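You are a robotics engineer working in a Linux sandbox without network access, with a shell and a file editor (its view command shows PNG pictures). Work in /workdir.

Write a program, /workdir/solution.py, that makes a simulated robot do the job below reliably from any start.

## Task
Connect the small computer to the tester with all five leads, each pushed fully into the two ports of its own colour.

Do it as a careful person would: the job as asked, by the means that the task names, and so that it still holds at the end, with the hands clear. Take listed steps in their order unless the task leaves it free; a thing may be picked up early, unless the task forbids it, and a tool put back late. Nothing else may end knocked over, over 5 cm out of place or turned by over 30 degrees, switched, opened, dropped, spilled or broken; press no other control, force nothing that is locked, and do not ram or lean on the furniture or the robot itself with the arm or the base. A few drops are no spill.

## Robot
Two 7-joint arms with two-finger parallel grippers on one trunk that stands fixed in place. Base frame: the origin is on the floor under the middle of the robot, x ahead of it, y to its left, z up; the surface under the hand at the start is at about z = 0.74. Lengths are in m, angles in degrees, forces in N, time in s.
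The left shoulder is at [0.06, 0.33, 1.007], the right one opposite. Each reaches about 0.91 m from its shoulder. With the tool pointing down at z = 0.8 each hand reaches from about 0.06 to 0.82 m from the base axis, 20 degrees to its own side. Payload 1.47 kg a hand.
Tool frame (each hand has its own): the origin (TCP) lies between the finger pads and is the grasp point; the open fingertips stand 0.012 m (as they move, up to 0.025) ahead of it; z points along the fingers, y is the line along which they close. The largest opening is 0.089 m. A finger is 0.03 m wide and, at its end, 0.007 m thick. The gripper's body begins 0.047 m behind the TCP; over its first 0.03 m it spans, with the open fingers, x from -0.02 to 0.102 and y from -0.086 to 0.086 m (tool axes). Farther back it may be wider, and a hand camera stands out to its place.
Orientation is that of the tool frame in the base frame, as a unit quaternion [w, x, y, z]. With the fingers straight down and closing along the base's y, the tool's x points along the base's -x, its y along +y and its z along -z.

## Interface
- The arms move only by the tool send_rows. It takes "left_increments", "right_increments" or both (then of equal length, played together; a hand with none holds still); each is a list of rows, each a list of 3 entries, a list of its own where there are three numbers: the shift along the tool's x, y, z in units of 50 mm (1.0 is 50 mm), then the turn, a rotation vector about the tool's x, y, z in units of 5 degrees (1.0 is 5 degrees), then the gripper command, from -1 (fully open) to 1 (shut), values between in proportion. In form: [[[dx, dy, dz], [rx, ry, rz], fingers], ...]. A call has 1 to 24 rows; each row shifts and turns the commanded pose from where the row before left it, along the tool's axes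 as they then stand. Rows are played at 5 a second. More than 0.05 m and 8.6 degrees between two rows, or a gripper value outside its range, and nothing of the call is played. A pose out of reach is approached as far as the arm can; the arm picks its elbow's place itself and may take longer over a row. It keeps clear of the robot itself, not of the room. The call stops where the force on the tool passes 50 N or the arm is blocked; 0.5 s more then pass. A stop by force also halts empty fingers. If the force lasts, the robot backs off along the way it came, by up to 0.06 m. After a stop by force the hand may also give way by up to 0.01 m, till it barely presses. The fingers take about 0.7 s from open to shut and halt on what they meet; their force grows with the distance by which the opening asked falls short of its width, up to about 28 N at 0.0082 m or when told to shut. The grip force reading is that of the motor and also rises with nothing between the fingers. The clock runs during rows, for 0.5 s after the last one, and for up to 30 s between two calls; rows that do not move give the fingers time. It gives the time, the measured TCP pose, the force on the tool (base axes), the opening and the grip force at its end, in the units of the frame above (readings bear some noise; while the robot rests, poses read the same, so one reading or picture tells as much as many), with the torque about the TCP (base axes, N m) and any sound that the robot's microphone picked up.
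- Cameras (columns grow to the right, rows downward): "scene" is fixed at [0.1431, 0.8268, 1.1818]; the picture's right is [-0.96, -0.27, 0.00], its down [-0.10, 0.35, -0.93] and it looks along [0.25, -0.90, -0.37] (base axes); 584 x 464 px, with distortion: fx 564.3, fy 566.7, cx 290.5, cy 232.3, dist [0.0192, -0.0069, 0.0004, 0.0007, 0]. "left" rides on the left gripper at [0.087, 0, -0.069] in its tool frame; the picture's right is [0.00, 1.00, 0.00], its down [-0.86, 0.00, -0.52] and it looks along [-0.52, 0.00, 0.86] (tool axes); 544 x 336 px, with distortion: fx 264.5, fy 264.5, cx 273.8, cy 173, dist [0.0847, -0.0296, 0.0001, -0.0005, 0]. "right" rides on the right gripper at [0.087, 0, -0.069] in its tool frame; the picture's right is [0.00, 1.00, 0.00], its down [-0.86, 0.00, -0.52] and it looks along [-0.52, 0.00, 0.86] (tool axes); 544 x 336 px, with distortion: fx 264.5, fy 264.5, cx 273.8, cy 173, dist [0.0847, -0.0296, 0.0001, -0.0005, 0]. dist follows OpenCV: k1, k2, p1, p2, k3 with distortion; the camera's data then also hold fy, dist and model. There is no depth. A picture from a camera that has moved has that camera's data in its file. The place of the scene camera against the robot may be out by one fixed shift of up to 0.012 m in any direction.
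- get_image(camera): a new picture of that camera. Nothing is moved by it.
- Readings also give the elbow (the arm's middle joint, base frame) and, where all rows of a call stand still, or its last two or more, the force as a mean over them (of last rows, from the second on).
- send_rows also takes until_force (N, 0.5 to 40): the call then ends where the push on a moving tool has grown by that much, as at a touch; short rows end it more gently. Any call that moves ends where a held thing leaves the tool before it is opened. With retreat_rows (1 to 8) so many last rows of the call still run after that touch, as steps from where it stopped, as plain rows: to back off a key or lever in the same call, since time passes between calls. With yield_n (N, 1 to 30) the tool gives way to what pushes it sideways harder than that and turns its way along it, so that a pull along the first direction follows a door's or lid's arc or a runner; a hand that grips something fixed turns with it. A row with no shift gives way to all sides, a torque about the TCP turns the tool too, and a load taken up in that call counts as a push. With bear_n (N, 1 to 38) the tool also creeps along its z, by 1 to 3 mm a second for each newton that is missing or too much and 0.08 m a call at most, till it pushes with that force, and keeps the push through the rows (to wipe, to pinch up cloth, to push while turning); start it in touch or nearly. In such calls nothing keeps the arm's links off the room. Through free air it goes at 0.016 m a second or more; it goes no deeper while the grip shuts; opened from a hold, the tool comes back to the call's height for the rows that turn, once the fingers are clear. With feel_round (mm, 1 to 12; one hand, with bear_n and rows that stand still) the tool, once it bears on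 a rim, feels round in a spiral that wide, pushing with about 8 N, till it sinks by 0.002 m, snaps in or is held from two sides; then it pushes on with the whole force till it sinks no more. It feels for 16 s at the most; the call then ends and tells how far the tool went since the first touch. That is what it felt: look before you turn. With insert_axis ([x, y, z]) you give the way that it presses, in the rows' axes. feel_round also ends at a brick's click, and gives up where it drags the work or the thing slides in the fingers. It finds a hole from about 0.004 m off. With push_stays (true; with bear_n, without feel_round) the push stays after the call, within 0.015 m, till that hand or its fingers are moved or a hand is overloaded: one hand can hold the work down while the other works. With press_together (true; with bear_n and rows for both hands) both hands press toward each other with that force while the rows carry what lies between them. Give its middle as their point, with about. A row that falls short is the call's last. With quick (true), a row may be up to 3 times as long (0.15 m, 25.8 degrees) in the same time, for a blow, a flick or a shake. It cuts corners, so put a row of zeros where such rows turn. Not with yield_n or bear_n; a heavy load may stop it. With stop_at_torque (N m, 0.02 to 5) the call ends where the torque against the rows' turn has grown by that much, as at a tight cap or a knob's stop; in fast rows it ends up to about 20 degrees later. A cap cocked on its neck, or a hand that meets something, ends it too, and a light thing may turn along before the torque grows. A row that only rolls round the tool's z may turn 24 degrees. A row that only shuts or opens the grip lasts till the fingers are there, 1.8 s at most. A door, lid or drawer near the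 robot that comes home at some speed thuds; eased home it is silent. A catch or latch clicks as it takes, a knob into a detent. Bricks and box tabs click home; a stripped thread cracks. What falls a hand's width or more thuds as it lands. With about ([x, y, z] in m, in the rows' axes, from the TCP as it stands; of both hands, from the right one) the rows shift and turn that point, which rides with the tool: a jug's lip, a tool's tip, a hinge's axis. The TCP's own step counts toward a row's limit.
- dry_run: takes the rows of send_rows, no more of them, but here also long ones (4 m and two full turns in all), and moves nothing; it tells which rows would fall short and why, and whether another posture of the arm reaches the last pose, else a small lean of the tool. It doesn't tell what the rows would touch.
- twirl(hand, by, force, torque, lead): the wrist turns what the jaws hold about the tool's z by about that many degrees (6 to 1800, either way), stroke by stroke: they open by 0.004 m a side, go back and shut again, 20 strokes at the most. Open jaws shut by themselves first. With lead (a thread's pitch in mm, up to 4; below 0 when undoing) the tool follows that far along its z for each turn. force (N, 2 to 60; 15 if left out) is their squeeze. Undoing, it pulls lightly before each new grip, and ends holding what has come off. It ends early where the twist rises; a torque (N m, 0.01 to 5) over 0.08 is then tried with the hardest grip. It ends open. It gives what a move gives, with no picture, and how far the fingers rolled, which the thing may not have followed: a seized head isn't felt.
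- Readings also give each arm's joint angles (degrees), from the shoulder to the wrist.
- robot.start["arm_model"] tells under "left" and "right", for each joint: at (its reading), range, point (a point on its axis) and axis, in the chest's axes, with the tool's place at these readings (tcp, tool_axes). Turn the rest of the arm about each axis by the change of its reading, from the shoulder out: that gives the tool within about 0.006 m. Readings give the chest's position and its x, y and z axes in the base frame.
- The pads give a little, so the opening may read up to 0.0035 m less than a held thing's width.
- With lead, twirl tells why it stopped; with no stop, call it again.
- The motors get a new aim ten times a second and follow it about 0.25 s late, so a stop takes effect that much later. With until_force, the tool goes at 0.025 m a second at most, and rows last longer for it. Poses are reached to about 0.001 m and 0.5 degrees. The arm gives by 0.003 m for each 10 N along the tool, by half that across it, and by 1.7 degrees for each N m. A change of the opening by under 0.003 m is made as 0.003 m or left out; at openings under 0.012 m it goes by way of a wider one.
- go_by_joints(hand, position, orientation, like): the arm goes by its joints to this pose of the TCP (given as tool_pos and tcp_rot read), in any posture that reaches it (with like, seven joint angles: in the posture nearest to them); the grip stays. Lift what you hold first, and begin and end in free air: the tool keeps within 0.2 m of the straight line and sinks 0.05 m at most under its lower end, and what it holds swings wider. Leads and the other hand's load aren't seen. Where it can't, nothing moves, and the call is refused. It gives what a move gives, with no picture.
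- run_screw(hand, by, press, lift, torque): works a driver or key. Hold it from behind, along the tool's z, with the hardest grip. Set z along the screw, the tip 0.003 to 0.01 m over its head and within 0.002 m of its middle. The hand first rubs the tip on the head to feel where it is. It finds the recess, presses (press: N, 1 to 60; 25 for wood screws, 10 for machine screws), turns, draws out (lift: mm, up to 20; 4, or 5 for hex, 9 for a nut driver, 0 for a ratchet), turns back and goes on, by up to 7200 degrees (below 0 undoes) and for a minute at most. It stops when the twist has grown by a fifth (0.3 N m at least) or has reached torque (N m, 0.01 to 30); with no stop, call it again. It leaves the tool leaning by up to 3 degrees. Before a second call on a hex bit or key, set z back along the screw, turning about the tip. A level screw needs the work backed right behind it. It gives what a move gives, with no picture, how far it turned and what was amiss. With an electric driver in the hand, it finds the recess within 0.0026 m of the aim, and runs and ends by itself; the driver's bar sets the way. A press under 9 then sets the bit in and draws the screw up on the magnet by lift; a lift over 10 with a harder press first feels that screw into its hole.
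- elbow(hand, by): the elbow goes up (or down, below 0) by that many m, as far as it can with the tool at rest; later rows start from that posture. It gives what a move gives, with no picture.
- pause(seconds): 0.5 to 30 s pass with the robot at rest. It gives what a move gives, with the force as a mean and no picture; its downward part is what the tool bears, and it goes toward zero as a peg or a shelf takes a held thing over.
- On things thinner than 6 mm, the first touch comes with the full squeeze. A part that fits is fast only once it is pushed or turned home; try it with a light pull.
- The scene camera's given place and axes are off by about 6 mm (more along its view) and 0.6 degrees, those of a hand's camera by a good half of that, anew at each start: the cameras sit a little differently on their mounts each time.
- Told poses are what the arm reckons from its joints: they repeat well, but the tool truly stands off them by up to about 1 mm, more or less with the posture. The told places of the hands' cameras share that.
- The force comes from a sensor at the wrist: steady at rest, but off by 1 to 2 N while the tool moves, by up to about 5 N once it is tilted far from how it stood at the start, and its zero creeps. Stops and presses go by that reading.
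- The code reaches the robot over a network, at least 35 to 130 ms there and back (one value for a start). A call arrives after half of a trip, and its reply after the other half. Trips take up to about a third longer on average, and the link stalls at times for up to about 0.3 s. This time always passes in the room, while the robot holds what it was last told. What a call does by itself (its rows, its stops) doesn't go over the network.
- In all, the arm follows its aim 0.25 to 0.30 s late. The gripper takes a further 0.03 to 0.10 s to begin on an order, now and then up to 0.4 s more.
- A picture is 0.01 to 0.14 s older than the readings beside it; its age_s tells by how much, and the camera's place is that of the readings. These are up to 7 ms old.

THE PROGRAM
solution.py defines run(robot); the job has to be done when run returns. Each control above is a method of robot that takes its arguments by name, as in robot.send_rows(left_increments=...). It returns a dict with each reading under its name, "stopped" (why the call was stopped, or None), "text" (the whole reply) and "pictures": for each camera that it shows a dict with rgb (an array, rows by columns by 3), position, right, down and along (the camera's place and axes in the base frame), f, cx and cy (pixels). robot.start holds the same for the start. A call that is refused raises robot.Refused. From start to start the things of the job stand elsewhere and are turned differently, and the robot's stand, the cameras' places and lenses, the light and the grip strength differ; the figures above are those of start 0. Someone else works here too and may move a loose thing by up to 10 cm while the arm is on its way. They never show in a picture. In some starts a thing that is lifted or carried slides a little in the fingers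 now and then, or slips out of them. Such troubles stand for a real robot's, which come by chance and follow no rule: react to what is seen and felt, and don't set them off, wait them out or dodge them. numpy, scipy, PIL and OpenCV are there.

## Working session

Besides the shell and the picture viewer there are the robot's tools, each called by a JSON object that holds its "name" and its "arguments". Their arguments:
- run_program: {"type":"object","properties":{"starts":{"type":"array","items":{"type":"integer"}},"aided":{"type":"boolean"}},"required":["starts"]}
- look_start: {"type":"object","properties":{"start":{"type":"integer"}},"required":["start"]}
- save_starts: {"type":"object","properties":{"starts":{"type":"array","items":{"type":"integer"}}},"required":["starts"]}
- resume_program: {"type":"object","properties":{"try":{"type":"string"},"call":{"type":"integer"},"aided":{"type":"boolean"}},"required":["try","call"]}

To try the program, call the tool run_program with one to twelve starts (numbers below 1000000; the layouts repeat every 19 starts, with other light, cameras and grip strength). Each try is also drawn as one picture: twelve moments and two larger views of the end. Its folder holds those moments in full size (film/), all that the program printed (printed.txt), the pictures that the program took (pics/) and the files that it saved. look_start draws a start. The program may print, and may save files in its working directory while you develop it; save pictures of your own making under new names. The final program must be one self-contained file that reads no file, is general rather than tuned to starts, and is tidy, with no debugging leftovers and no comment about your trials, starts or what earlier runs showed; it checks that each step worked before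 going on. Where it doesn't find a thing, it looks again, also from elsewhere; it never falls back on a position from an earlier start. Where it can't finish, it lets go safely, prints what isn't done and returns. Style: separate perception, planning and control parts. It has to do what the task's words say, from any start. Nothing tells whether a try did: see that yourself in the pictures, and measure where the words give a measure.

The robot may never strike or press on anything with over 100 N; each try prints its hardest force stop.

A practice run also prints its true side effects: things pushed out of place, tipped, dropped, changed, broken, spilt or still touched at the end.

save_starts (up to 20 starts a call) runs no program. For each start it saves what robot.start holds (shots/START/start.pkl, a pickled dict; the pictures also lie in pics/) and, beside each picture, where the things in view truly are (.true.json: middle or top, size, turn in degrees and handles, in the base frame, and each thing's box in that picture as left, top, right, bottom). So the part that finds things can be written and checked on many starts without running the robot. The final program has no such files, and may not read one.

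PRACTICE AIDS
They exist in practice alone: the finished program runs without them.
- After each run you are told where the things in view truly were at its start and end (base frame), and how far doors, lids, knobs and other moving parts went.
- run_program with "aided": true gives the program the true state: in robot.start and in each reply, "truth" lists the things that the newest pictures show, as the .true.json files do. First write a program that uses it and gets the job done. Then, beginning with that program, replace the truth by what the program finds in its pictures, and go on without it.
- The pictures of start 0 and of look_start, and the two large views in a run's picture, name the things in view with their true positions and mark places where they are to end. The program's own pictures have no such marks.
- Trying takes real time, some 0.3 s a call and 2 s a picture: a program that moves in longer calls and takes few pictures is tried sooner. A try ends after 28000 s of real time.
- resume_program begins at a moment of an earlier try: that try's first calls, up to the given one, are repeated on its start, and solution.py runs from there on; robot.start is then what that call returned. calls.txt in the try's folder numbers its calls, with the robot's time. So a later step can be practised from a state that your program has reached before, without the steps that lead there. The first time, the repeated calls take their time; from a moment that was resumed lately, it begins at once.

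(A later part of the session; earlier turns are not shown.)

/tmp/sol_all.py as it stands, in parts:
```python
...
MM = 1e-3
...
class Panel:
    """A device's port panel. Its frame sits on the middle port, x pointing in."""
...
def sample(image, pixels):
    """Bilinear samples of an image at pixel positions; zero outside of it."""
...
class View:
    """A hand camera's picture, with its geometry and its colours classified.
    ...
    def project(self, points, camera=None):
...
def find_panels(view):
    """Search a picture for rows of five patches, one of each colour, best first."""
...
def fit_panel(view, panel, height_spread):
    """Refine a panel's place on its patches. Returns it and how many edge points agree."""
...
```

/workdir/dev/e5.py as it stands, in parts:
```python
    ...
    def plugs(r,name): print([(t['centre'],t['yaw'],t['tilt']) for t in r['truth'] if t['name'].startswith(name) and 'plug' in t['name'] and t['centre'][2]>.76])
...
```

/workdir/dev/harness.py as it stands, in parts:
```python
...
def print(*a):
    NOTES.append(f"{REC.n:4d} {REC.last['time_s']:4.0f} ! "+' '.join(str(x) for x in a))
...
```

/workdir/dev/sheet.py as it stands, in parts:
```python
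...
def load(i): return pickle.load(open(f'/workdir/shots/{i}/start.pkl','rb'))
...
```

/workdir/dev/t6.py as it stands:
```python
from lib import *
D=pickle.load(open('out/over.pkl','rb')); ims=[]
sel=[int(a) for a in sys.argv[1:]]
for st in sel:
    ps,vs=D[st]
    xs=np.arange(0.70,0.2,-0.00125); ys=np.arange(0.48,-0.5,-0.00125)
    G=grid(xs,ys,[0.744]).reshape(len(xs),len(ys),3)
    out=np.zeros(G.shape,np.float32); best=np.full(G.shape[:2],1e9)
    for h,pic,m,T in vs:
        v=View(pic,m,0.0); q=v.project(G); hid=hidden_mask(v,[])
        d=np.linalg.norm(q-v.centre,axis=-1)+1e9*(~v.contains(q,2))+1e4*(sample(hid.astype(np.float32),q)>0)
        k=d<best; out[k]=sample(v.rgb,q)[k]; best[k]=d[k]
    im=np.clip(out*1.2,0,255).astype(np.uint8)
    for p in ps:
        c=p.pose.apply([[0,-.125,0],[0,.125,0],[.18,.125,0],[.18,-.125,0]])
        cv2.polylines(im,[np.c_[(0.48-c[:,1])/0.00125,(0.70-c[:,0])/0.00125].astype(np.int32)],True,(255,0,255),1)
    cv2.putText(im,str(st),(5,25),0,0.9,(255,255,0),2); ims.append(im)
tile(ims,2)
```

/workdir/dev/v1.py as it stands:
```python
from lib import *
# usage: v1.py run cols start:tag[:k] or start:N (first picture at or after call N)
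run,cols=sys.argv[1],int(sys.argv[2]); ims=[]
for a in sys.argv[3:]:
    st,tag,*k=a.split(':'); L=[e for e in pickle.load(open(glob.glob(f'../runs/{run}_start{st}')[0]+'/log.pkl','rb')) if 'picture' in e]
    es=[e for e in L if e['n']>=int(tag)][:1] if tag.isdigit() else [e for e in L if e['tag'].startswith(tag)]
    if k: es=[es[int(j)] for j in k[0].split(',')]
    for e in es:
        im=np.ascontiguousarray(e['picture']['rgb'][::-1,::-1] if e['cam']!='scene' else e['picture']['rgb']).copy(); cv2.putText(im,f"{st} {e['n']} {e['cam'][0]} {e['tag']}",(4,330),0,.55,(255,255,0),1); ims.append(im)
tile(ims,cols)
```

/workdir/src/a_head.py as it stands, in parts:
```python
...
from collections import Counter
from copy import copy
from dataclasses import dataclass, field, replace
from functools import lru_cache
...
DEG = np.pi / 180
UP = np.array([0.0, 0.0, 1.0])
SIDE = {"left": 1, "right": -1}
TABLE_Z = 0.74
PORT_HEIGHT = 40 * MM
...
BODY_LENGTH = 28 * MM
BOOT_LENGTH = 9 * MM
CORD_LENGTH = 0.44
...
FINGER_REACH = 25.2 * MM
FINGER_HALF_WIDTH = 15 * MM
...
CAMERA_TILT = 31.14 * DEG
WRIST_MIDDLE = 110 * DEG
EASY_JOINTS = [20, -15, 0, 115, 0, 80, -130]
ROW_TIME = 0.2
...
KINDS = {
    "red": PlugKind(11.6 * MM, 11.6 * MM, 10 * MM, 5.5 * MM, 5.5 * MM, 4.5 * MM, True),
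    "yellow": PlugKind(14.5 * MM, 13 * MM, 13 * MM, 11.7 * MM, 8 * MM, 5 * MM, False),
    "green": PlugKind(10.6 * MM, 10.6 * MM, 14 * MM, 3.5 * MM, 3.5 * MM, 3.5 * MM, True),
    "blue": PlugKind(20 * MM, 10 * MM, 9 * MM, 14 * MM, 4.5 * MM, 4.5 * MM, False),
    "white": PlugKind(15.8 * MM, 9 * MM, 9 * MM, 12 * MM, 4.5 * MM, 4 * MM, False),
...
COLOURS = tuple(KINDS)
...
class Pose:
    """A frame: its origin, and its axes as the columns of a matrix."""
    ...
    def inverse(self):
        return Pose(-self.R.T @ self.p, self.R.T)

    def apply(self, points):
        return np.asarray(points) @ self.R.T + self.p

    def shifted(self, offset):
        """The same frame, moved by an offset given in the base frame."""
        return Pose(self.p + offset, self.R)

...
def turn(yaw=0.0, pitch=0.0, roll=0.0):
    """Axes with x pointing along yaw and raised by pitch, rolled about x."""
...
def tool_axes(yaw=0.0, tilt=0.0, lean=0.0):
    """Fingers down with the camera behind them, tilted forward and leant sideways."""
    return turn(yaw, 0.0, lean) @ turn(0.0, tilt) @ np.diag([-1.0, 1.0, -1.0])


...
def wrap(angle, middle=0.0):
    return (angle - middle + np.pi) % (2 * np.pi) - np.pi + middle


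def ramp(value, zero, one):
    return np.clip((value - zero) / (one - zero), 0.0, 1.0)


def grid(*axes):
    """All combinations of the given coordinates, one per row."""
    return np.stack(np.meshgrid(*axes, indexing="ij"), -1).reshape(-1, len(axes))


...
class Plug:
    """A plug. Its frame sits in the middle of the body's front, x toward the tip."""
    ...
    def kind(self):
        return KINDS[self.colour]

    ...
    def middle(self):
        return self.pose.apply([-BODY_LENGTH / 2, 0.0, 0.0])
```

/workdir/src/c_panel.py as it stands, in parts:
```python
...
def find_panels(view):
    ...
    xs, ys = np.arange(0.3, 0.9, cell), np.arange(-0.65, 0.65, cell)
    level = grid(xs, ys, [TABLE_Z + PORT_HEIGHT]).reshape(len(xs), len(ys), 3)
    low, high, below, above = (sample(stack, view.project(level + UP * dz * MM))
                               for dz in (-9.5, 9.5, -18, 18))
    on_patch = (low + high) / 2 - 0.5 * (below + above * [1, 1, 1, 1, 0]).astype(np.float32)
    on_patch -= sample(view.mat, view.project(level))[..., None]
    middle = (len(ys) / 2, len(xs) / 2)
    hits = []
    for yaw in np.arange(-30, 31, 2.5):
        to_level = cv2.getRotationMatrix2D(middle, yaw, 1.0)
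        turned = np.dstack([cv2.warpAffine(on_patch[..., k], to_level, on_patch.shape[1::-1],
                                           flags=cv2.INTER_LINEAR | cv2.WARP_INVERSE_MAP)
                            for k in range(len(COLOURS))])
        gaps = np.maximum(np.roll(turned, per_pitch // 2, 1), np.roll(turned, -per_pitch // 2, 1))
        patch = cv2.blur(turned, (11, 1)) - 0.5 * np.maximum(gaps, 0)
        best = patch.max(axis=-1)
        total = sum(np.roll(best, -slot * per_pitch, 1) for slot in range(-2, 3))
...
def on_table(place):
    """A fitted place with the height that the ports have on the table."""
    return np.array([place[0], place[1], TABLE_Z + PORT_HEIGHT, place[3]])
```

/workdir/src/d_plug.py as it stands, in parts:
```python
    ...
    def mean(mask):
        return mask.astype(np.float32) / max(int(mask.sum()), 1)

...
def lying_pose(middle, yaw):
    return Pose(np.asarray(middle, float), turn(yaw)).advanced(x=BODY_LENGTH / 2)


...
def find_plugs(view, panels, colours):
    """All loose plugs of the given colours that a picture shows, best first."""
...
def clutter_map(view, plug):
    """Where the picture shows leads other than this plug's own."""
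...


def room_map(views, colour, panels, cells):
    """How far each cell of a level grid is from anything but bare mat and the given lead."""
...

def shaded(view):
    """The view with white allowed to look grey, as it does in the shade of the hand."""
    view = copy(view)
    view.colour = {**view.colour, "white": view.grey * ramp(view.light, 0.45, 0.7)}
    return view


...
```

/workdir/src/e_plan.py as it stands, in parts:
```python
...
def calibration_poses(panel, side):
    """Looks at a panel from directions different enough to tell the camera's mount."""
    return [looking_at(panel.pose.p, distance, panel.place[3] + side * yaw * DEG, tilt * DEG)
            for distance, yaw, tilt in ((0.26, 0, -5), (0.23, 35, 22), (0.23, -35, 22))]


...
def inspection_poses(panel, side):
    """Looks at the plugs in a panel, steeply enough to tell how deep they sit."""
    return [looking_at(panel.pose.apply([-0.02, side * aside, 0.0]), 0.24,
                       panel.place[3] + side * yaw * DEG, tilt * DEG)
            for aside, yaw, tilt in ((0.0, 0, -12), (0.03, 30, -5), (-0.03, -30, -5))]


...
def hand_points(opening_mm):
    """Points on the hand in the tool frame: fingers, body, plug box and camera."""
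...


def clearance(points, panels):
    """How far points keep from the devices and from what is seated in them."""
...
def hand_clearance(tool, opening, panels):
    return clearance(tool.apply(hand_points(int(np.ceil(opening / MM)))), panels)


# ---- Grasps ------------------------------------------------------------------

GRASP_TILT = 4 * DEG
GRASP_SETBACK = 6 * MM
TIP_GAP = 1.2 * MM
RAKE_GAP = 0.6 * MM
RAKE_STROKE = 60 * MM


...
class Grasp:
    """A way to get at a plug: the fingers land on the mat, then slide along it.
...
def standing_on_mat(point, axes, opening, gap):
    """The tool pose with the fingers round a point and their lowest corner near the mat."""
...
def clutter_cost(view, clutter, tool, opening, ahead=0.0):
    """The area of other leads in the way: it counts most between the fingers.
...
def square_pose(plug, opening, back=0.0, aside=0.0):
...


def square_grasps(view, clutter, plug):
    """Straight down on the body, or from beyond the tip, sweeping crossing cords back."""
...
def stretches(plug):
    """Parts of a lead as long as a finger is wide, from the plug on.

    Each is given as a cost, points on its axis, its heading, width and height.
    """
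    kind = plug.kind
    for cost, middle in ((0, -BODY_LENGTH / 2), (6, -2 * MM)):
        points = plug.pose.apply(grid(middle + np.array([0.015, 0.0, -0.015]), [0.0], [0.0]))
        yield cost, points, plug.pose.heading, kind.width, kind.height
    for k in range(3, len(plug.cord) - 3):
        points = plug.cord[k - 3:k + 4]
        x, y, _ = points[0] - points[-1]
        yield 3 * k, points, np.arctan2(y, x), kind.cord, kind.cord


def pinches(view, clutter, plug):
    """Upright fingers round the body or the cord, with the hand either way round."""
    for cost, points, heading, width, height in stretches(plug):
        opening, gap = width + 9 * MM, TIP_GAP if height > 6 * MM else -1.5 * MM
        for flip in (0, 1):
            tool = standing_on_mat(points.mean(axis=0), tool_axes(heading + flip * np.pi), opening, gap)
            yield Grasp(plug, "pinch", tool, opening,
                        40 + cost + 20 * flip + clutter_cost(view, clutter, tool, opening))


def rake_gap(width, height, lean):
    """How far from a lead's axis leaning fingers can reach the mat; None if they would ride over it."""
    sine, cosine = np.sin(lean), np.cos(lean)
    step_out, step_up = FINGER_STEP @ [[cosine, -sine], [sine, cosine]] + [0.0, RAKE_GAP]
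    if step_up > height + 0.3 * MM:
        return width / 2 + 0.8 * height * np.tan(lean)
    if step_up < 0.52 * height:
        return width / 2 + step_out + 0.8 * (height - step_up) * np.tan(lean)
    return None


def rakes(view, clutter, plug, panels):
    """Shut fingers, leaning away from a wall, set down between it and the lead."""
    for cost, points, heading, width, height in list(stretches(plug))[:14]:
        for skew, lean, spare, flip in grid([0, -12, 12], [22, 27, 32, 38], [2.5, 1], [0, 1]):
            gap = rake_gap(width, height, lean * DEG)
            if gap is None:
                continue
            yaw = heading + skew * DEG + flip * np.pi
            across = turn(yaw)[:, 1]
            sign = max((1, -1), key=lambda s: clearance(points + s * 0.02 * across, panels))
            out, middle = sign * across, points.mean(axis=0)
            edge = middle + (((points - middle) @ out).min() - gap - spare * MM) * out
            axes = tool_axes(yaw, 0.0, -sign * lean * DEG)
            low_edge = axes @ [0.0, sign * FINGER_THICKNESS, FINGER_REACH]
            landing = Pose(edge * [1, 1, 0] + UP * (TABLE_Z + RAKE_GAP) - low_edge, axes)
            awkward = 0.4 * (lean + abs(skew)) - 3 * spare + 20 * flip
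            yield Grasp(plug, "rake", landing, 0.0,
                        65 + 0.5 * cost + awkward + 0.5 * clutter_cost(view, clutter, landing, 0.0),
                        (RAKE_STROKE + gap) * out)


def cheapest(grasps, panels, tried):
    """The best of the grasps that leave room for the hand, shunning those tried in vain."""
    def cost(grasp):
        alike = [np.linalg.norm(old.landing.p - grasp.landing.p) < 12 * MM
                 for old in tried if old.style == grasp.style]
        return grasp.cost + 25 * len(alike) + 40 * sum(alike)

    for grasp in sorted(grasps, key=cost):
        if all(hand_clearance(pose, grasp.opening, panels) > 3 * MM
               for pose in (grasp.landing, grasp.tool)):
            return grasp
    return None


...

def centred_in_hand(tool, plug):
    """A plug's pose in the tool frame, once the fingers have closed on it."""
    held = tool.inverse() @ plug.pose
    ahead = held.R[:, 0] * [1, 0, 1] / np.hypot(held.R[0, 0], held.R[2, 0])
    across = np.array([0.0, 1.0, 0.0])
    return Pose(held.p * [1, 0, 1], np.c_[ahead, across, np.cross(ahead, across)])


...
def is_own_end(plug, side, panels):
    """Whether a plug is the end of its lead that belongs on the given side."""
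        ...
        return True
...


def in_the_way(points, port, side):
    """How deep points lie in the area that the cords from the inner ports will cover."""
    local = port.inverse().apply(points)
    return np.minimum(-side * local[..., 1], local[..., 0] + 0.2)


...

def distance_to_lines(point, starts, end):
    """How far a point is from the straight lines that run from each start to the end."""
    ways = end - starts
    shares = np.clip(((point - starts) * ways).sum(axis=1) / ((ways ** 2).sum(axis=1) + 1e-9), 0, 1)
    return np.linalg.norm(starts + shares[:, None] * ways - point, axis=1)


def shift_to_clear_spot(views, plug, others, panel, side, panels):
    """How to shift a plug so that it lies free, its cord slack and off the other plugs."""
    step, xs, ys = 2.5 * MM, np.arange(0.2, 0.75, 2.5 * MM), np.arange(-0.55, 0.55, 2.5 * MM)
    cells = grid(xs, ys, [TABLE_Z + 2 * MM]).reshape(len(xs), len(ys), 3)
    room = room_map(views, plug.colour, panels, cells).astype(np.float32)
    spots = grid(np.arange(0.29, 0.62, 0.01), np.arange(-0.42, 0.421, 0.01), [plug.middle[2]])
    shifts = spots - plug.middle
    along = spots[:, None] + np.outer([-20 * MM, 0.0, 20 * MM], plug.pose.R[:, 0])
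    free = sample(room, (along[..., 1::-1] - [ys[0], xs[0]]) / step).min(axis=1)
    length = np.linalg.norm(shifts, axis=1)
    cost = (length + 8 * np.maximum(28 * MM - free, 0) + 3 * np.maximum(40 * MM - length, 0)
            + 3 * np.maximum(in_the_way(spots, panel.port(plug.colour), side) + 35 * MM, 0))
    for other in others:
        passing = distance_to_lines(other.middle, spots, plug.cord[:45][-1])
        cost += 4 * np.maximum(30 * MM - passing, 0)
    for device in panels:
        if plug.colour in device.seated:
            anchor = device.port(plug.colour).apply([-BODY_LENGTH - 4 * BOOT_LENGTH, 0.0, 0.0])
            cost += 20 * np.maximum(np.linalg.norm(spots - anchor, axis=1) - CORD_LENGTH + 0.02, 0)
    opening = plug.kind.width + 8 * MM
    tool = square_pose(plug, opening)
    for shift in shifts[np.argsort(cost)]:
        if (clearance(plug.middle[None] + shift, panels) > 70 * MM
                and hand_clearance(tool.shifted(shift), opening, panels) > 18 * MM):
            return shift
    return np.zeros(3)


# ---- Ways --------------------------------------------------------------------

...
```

```bash
cd /workdir/dev; cat > q5.py <<'E'
from lib import *
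for d in sorted(glob.glob('../runs/013_*')):
    try: L=pickle.load(open(d+'/log.pkl','rb'))
    except: continue
    S=[e for e in L if e['tag']=='state'][0]
    I=[e for e in L if e['tag']=='inspect']
    for h in ('left','right'):
        out=[d[-7:],h[0]]
        for e in I:
            if e['cam']!=h: continue
            v=View(e['picture'],S['mounts'][e['cam']=='right']); p=Panel(*e['panel'])
            fs=[fit_panel(v,f,1*MM) for f in find_panels(v) if f.colours==p.colours]
            out.append(str([(np.round((pl-p.place)[[0,1,3]]*[1e3,1e3,57.3]).astype(int).tolist(),a) for pl,a in fs]))
        print(*out)
E
python q5.py; python v1.py 013 3 0:inspect:3 4:inspect:3,4
```

```text
_start0 l [([-14, -17, 5], 101)] [([-14, -17, 5], 97)] [([-14, -17, 5], 96)]
_start0 r [([0, 0, 0], 107)] [([0, 0, 0], 111)] [([0, 0, 0], 111)]
start11 l [([0, 1, 0], 93)] [([0, 1, 0], 96)] [([0, 1, 0], 104)]
start11 r [([0, 0, 0], 105)] [([0, 0, 0], 110)] [([0, 0, 0], 108)]
start13 l [([0, -1, 0], 100)] [([0, -1, 0], 103)] [([-1, -1, 0], 108)]
start13 r [([1, 0, 0], 102)] [([1, 0, 0], 105)] [([1, 0, 0], 106)]
_start2 l [([0, 0, 0], 95)] [([0, 0, 0], 99)] [([0, 0, 0], 100)]
_start2 r [([1, 0, 0], 99)] [([1, 0, 0], 105)] [([1, 0, 0], 104)]
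_start4 l [] [] []
_start4 r [([1, 0, 0], 113)] [([1, 0, 0], 119)] [([1, 0, 0], 123)]
```

```bash
cd /workdir; cp -r src /workdir/dev/src_013; python - <<'E'
import re
def edit(path,*pairs):
    s=open(path).read()
    for a,b in pairs:
        assert s.count(a)==1,(path,a[:60],s.count(a))
        s=s.replace(a,b)
    open(path,'w').write(s)
def between(path,start,end,new):
    s=open(path).read(); i=s.index(start); j=s.index(end,i) if end else len(s)
    open(path,'w').write(s[:i]+new+s[j:])

edit('src/a_head.py',
 ("WRIST_MIDDLE = 110 * DEG\n","SHOULDER_X, SHOULDER_Y = 0.06, 0.33\nWRIST_MIDDLE = 140 * DEG  # the hand's outward yaw in the middle of the wrist's range\n"),
 ("from copy import copy\n",""))
edit('src/c_panel.py',("np.arange(-30, 31, 2.5)","np.arange(-35, 36, 2.5)"))
between('src/d_plug.py','def shaded(view):',None,'''def port_gap(view, panel, colour):
    """How far a plug stands out of its port, told by where its body ends; infinite if there is none."""
    own = view.grey * ramp(view.light, 0.6, 0.85) if colour == "white" else view.colour[colour]
    xs, ys = np.arange(-18, -52, -0.5) * MM, np.linspace(-0.6, 0.6, 15) * KINDS[colour].width
    points = panel.port(colour).apply(grid(xs, ys, [0.0])).reshape(len(xs), len(ys), 3)
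    widths = 1.2 * sample(own.astype(np.float32), view.project(points)).mean(axis=1)
    if widths[:16].mean() < 0.6:
        return np.inf
    return -xs[4 + np.argmax(widths[:-8] - widths[8:])] - BODY_LENGTH - 1 * MM


''')

P='src/e_plan.py'
edit(P,
 ("((0.26, 0, -5), (0.23, 35, 22), (0.23, -35, 22))","((0.26, 5, -5), (0.23, 42, 22), (0.23, -27, 22))"),
 ("((0.0, 0, -12), (0.03, 30, -5), (-0.03, -30, -5))","((0.0, 0, -12), (0.03, 30, -5), (-0.03, -20, -5))"),
 ("RAKE_STROKE = 60 * MM\n","WORKING_GAP = 80 * MM  # from a wall, for a square grasp\n"),
 ('''    return clearance(tool.apply(hand_points(int(np.ceil(opening / MM)))), panels)
''','''    return clearance(tool.apply(hand_points(int(np.ceil(opening / MM)))), panels)


def wrist_allows(tool, side):
    """Whether the wrist can turn the hand to a pose's yaw at that place."""
    inward = np.arctan2(SHOULDER_Y - side * tool.p[1], tool.p[0] - SHOULDER_X)
    outward = wrap(side * tool.heading, WRIST_MIDDLE)
    return abs(outward - WRIST_MIDDLE) < 175 * DEG and -15 * DEG < outward + inward < 355 * DEG
'''),
 ("        yield 3 * k, points,","        yield 10 + 3 * k, points,"),
 ("65 + 0.5 * cost + awkward + 0.5 * clutter_cost(view, clutter, landing, 0.0),\n                        (RAKE_STROKE + gap) * out)",
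  "80 + 0.5 * cost + awkward + 0.5 * clutter_cost(view, clutter, landing, 0.0),\n                        (stroke + gap) * out)"),
 ("list(stretches(plug))[:14]:\n","list(stretches(plug))[:14]:\n        stroke = max(WORKING_GAP - clearance(points, panels), 25 * MM) + 0.5 * cost * MM\n"))
between(P,'def pinches(','def rake_gap(','''def pinches(view, clutter, plug):
    """Fingers round the body or the cord, with the hand either way round."""
    for cost, points, heading, width, height in stretches(plug):
        is_body = height > 6 * MM
        opening, gap = width + 9 * MM, TIP_GAP if is_body else -1.5 * MM
        for flip, tilt in grid([0, 1], [0, -9, 9, -18, 18] if is_body else [0]):
            axes = tool_axes(heading + flip * np.pi, tilt * DEG)
            tool = standing_on_mat(points.mean(axis=0), axes, opening, gap)
            awkward = 20 * flip + 1.5 * abs(tilt)
            yield Grasp(plug, "pinch", tool, opening,
                        70 + cost + awkward + clutter_cost(view, clutter, tool, opening))


''')
between(P,'def cheapest(','def centred_in_hand(','''def cheapest(grasps, side, panels, tried):
    """The best of the grasps that the hand has room for, shunning those tried in vain."""
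    def cost(grasp):
        alike = [np.linalg.norm(old.landing.p - grasp.landing.p) < 12 * MM
                 for old in tried if old.style == grasp.style]
        return grasp.cost + 25 * len(alike) + 40 * sum(alike)

    for grasp in sorted(grasps, key=cost):
        if all(wrist_allows(pose, side) and hand_clearance(pose, grasp.opening, panels) > 3 * MM
               for pose in (grasp.landing, grasp.tool)):
            return replace(grasp, cost=cost(grasp))
    return None


def best_grasp(view, plug, side, panels, tried):
    clutter = clutter_map(view, plug)
    grasps = [*square_grasps(view, clutter, plug), *pinches(view, clutter, plug)]
    if clearance(plug.cord[:12], panels) < WORKING_GAP:
        grasps += rakes(view, clutter, plug, panels)
    return cheapest(grasps, side, panels, tried)


''')
between(P,'def in_the_way(','def distance_to_lines(','''def covering(plug, port, side):
    """How likely the cord from a port is to come to lie on a loose plug, from 0 to 1."""
    ahead, aside, _ = port.inverse().apply(plug.middle)
    return ramp(side * aside, 0.06, 0.0) * ramp(ahead, -0.24, -0.16)


def next_grasp(grasps, panel, side, panels):
    """The grasp to make now: an easy one, whose cord will not get in the way of the others.

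    The grasps are given in the order of their ports, from the inner end on.
    """
    def cost(rank):
        grasp = grasps[rank]
        total = grasp.cost + 4 * rank + 300 * (not is_own_end(grasp.plug, side, panels))
        if grasp.style == "square":
            port = panel.port(grasp.plug.colour)
            total += sum((35 if other.style == "square" else 150) * covering(other.plug, port, side)
                         for other in grasps if other is not grasp)
        return total

    return grasps[min(range(len(grasps)), key=cost)]


''')
between(P,'def shift_to_clear_spot(','# ---- Ways','''def clear_place(views, plug, others, side, panels, gap=WORKING_GAP):
    """A pose nearby in which a plug lies free and handy, its cord slack and off the other plugs."""
    step, xs, ys = 2.5 * MM, np.arange(0.2, 0.75, 2.5 * MM), np.arange(-0.55, 0.55, 2.5 * MM)
    cells = grid(xs, ys, [TABLE_Z + 2 * MM]).reshape(len(xs), len(ys), 3)
    room = room_map(views, plug.colour, panels, cells).astype(np.float32)
    yaw = side * np.clip(wrap(side * plug.pose.heading, 90 * DEG), 40 * DEG, 130 * DEG)
    spots = grid(np.arange(0.29, 0.62, 0.01), np.arange(-0.44, 0.441, 0.01), [plug.middle[2]])
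    along = spots[:, None] + np.outer([-20 * MM, 0.0, 20 * MM], turn(yaw)[:, 0])
    free = sample(room, (along[..., 1::-1] - [ys[0], xs[0]]) / step).min(axis=1)
    length = np.linalg.norm(spots - plug.middle, axis=1)
    cost = length + 8 * np.maximum(28 * MM - free, 0) + 3 * np.maximum(25 * MM - length, 0)
    for other in others:
        passing = distance_to_lines(other.middle, spots, plug.cord[:45][-1])
        cost += 6 * np.maximum(32 * MM - passing, 0)
    for panel in panels:
        if plug.colour in panel.seated:
            anchor = panel.port(plug.colour).apply([-BODY_LENGTH - 4 * BOOT_LENGTH, 0.0, 0.0])
            cost += 20 * np.maximum(np.linalg.norm(spots - anchor, axis=1) - CORD_LENGTH + 0.02, 0)
    opening = plug.kind.width + 8 * MM
    for spot in spots[np.argsort(cost)]:
        placed = Plug(plug.colour, lying_pose(spot, yaw))
        if (clearance(spot[None], panels) > gap
                and hand_clearance(square_pose(placed, opening), opening, panels) > 12 * MM):
            return placed.pose
    return plug.pose


def setting_down(tool, opening, panels):
    """The nearest tool pose on the mat, toward the robot, at which the hand has room."""
    floor = Pose(tool.p * [1, 1, 0] + UP * (TABLE_Z + FINGER_REACH + 2.5 * MM), tool.R)
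    poses = (floor.shifted([-back, 0.0, 0.0]) for back in np.arange(0.0, 0.3, 0.02))
    return next((pose for pose in poses if hand_clearance(pose, opening, panels) > 0), floor)


# ---- Cords caught under a device ---------------------------------------------

def caught_at(plug, panel):
    """Where a plug's cord runs under a device; None if it does not."""
    bare = [replace(panel, seated=set())]
    gaps = np.array([clearance(point[None], bare) for point in plug.cord])
    if gaps.min() < 2.5 * MM or gaps[-1] < 6 * MM:
        return plug.cord[np.argmax(gaps <= max(gaps.min(), 3 * MM))]
    return None


def steadying_pose(panel):
    """Shut fingers against the top of a panel, in its middle."""
    height = panel.height - PORT_HEIGHT - 18 * MM + FINGER_REACH
    return Pose(panel.pose.apply([-FINGER_HALF_WIDTH, 0.0, height]), tool_axes(panel.place[3]))


def peeling(tool, point, panel, side, panels):
    """Where to start and which way to pull, to peel a cord out from under a device's edge."""
    outward = side * panel.pose.R[:, 1]
    way = -0.74 * panel.pose.R[:, 0] + 0.25 * outward + 0.62 * UP
    grip = tool.apply([0.0, 0.0, FINGER_REACH - 4 * MM])
    start = tool.shifted(point + 0.85 * np.linalg.norm(point - grip) * way - grip)
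    poses = (start.shifted(aside * outward) for aside in np.arange(0.0, 0.1, 3 * MM))
    return next((pose for pose in poses if hand_clearance(pose, 20 * MM, panels) > 6 * MM), tool), way


''')
E
cd dev; cat > q6.py <<'E'
from lib import *
D=pickle.load(open('out/over.pkl','rb'))
for st,(ps,vs) in sorted(D.items()):
    for p in ps: p.place=on_table(p.place)
    for side,p in zip((1,-1),ps):
        views=[View(pic,m,0.0) for h,pic,m,T in vs if SIDE[h]==side]; S={}; t=time.time()
        for v in views:
            for q in find_plugs(v,ps,COLOURS):
                r=q.score-0.3*(not is_own_end(q,side,ps))
                if q.colour not in S or r>S[q.colour][0]: S[q.colour]=r,v,q
        out=[]; G=[]
        for c in p.colours[::side]:
            if c not in S: out.append(c[0]+':none'); continue
            q=S[c][2]; g=best_grasp(*S[c][1:],side,ps,[]); gaps=[clearance(x[None],[p]) for x in q.cord]
            if g: G.append(g)
            out.append(f"{c[0]}:"+(f"{g.style[:2]}{g.cost:.0f}" if g else 'NO')+(f"<{min(gaps)/MM:.0f},{gaps[-1]/MM:.0f}>" if min(gaps)<.012 else '')+('CAUGHT' if caught_at(q,p) is not None else ''))
        order=[]
        while G:
            g=next_grasp(G,p,side,ps); order.append(g.plug.colour[0]+('' if g.style=='square' else '!')); G=[x for x in G if x is not g]
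        print(st,side,*out,'|',''.join(order))
E
python q6.py
```

```text
0 1 w:sq0 g:ra85 y:sq0 r:sq0 b:sq0 | wg!ryb
0 -1 r:sq0 b:sq0 y:sq0 w:sq0 g:ra96 | g!rbyw
1 1 w:sq0 g:sq0 y:sq0 r:sq54 b:sq10 | wgybr
1 -1 r:sq0 b:ra91 y:sq78 w:sq0 g:ra88<0,31>CAUGHT | rwyb!g!
2 1 w:sq0 g:NO y:ra91 r:sq0 b:sq0 | wry!b
2 -1 r:pi107 b:sq0 y:sq0 w:sq0 g:pi76 | byg!r!w
3 1 w:sq0 g:sq0 y:ra83 r:sq0 b:sq0 | wgbry!
3 -1 r:sq5 b:sq0 y:sq0 w:sq0 g:sq0 | rybgw
4 1 w:sq0 g:ra91 y:sq0 r:ra91 b:sq0 | wg!r!yb
4 -1 r:sq0 b:sq33 y:ra88<5,38> w:sq0 g:ra85 | rbwy!g!
5 1 w:sq79 g:sq0 y:sq0 r:pi107 b:sq0 | gywr!b
5 -1 r:sq0 b:sq0 y:sq79 w:sq0 g:ra85 | rbyg!w
6 1 w:sq0 g:pi84<0,0>CAUGHT y:sq0 r:sq0 b:sq0 | wrybg!
6 -1 r:sq0 b:sq0 y:sq0 w:sq0 g:ra97 | rbg!yw
7 1 w:sq0 g:sq0 y:sq0 r:ra85 b:sq0 | wgyr!b
7 -1 r:sq0 b:NO y:sq0 w:sq0 g:sq19 | rygw
8 1 w:sq0 g:ra85 y:sq0 r:sq0 b:sq0 | wyrbg!
8 -1 r:pi98 b:sq0 y:sq0 w:sq0 g:ra85 | bg!r!yw
9 1 w:sq0 g:sq0 y:sq62 r:sq0 b:sq0 | wgbry
9 -1 r:sq0 b:sq0 y:sq0 w:sq0 g:ra93 | rbywg!
10 1 w:sq0 g:sq0 y:sq39 r:sq0 b:sq16 | wgbry
10 -1 r:ra85 b:sq0 y:sq0 w:sq0 g:ra85 | br!g!wy
11 1 w:sq0 g:sq0 y:sq0 r:sq0 b:sq28 | wgyrb
11 -1 r:sq0 b:sq0 y:sq0 w:sq0 g:ra88 | rbyg!w
12 1 w:sq0 g:ra91 y:pi76<10,21> r:sq0 b:sq0 | wy!g!rb
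12 -1 r:sq36 b:sq0 y:sq6 w:sq0 g:pi76 | ybwrg!
13 1 w:sq0 g:sq0 y:sq0 r:sq9 b:sq0 | wygrb
13 -1 r:sq0 b:sq119 y:pi90 w:sq0 g:sq0 | rwgy!b
```

```bash
cd /workdir/dev; cat > q7.py <<'E'
from lib import *
D=pickle.load(open('out/over.pkl','rb'))
for st,(ps,vs) in sorted(D.items()):
    for p in ps: p.place=on_table(p.place)
    for side,p in zip((1,-1),ps):
        views=[View(pic,m,0.0) for h,pic,m,T in vs if SIDE[h]==side]; S={}
        for v in views:
            for q in find_plugs(v,ps,COLOURS):
                r=q.score-0.3*(not is_own_end(q,side,ps))
                if q.colour not in S or r>S[q.colour][0]: S[q.colour]=r,v,q
        out=[]
        for c,(r,v,q) in S.items():
            d=clearance(q.middle[None],ps); l=p.pose.inverse().apply(q.middle)
            if d<0.085: out.append(f"{c[0]} d{d/MM:.0f} ({-l[0]/MM:.0f},{side*l[1]/MM:.0f}) h{side*wrap(q.pose.heading-p.place[3])/DEG:.0f} n{len(q.cord)}")
        print(st,side,' | '.join(out))
E
python q7.py; python t6.py 2 7 4 12
```

```text
0 1 g d54 (54,23) h106 n26
0 -1 g d10 (9,-143) h53 n30
1 1 
1 -1 g d41 (-14,166) h73 n25 | b d38 (38,133) h71 n88
2 1 g d31 (31,84) h89 n5 | y d64 (64,84) h86 n39
2 -1 r d74 (74,33) h72 n31 | g d55 (55,138) h90 n19
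3 1 
3 -1 
4 1 g d38 (38,71) h82 n41 | r d32 (32,-26) h71 n22
4 -1 g d56 (56,138) h72 n83 | y d54 (-15,179) h70 n31
5 1 g d71 (71,157) h83 n25
5 -1 g d63 (63,62) h92 n36 | y d78 (78,3) h83 n24 | r d80 (80,137) h82 n84
6 1 g d82 (1,207) h89 n28
6 -1 g d28 (28,8) h97 n22 | r d63 (63,166) h85 n26
7 1 b d73 (73,87) h70 n41 | r d44 (44,26) h64 n30
7 -1 g d63 (63,-68) h32 n15 | b d39 (39,84) h86 n6
8 1 g d52 (52,135) h88 n20
8 -1 g d51 (51,78) h89 n37 | y d81 (81,78) h88 n69
9 1 g d80 (80,119) h94 n18
9 -1 g d37 (37,99) h86 n9
10 1 
10 -1 r d61 (61,52) h61 n37 | g d55 (55,-4) h81 n23 | y d72 (66,197) h88 n32
11 1 y d67 (67,170) h87 n28 | g d54 (23,179) h87 n26
11 -1 g d39 (39,39) h92 n27 | y d79 (79,25) h91 n25
12 1 g d32 (32,61) h66 n37
12 -1 y d71 (71,-27) h86 n19 | g d41 (41,157) h87 n26
13 1 y d71 (71,-0) h96 n21
13 -1 g d80 (80,131) h89 n81 | y d66 (-34,191) h72 n7
```

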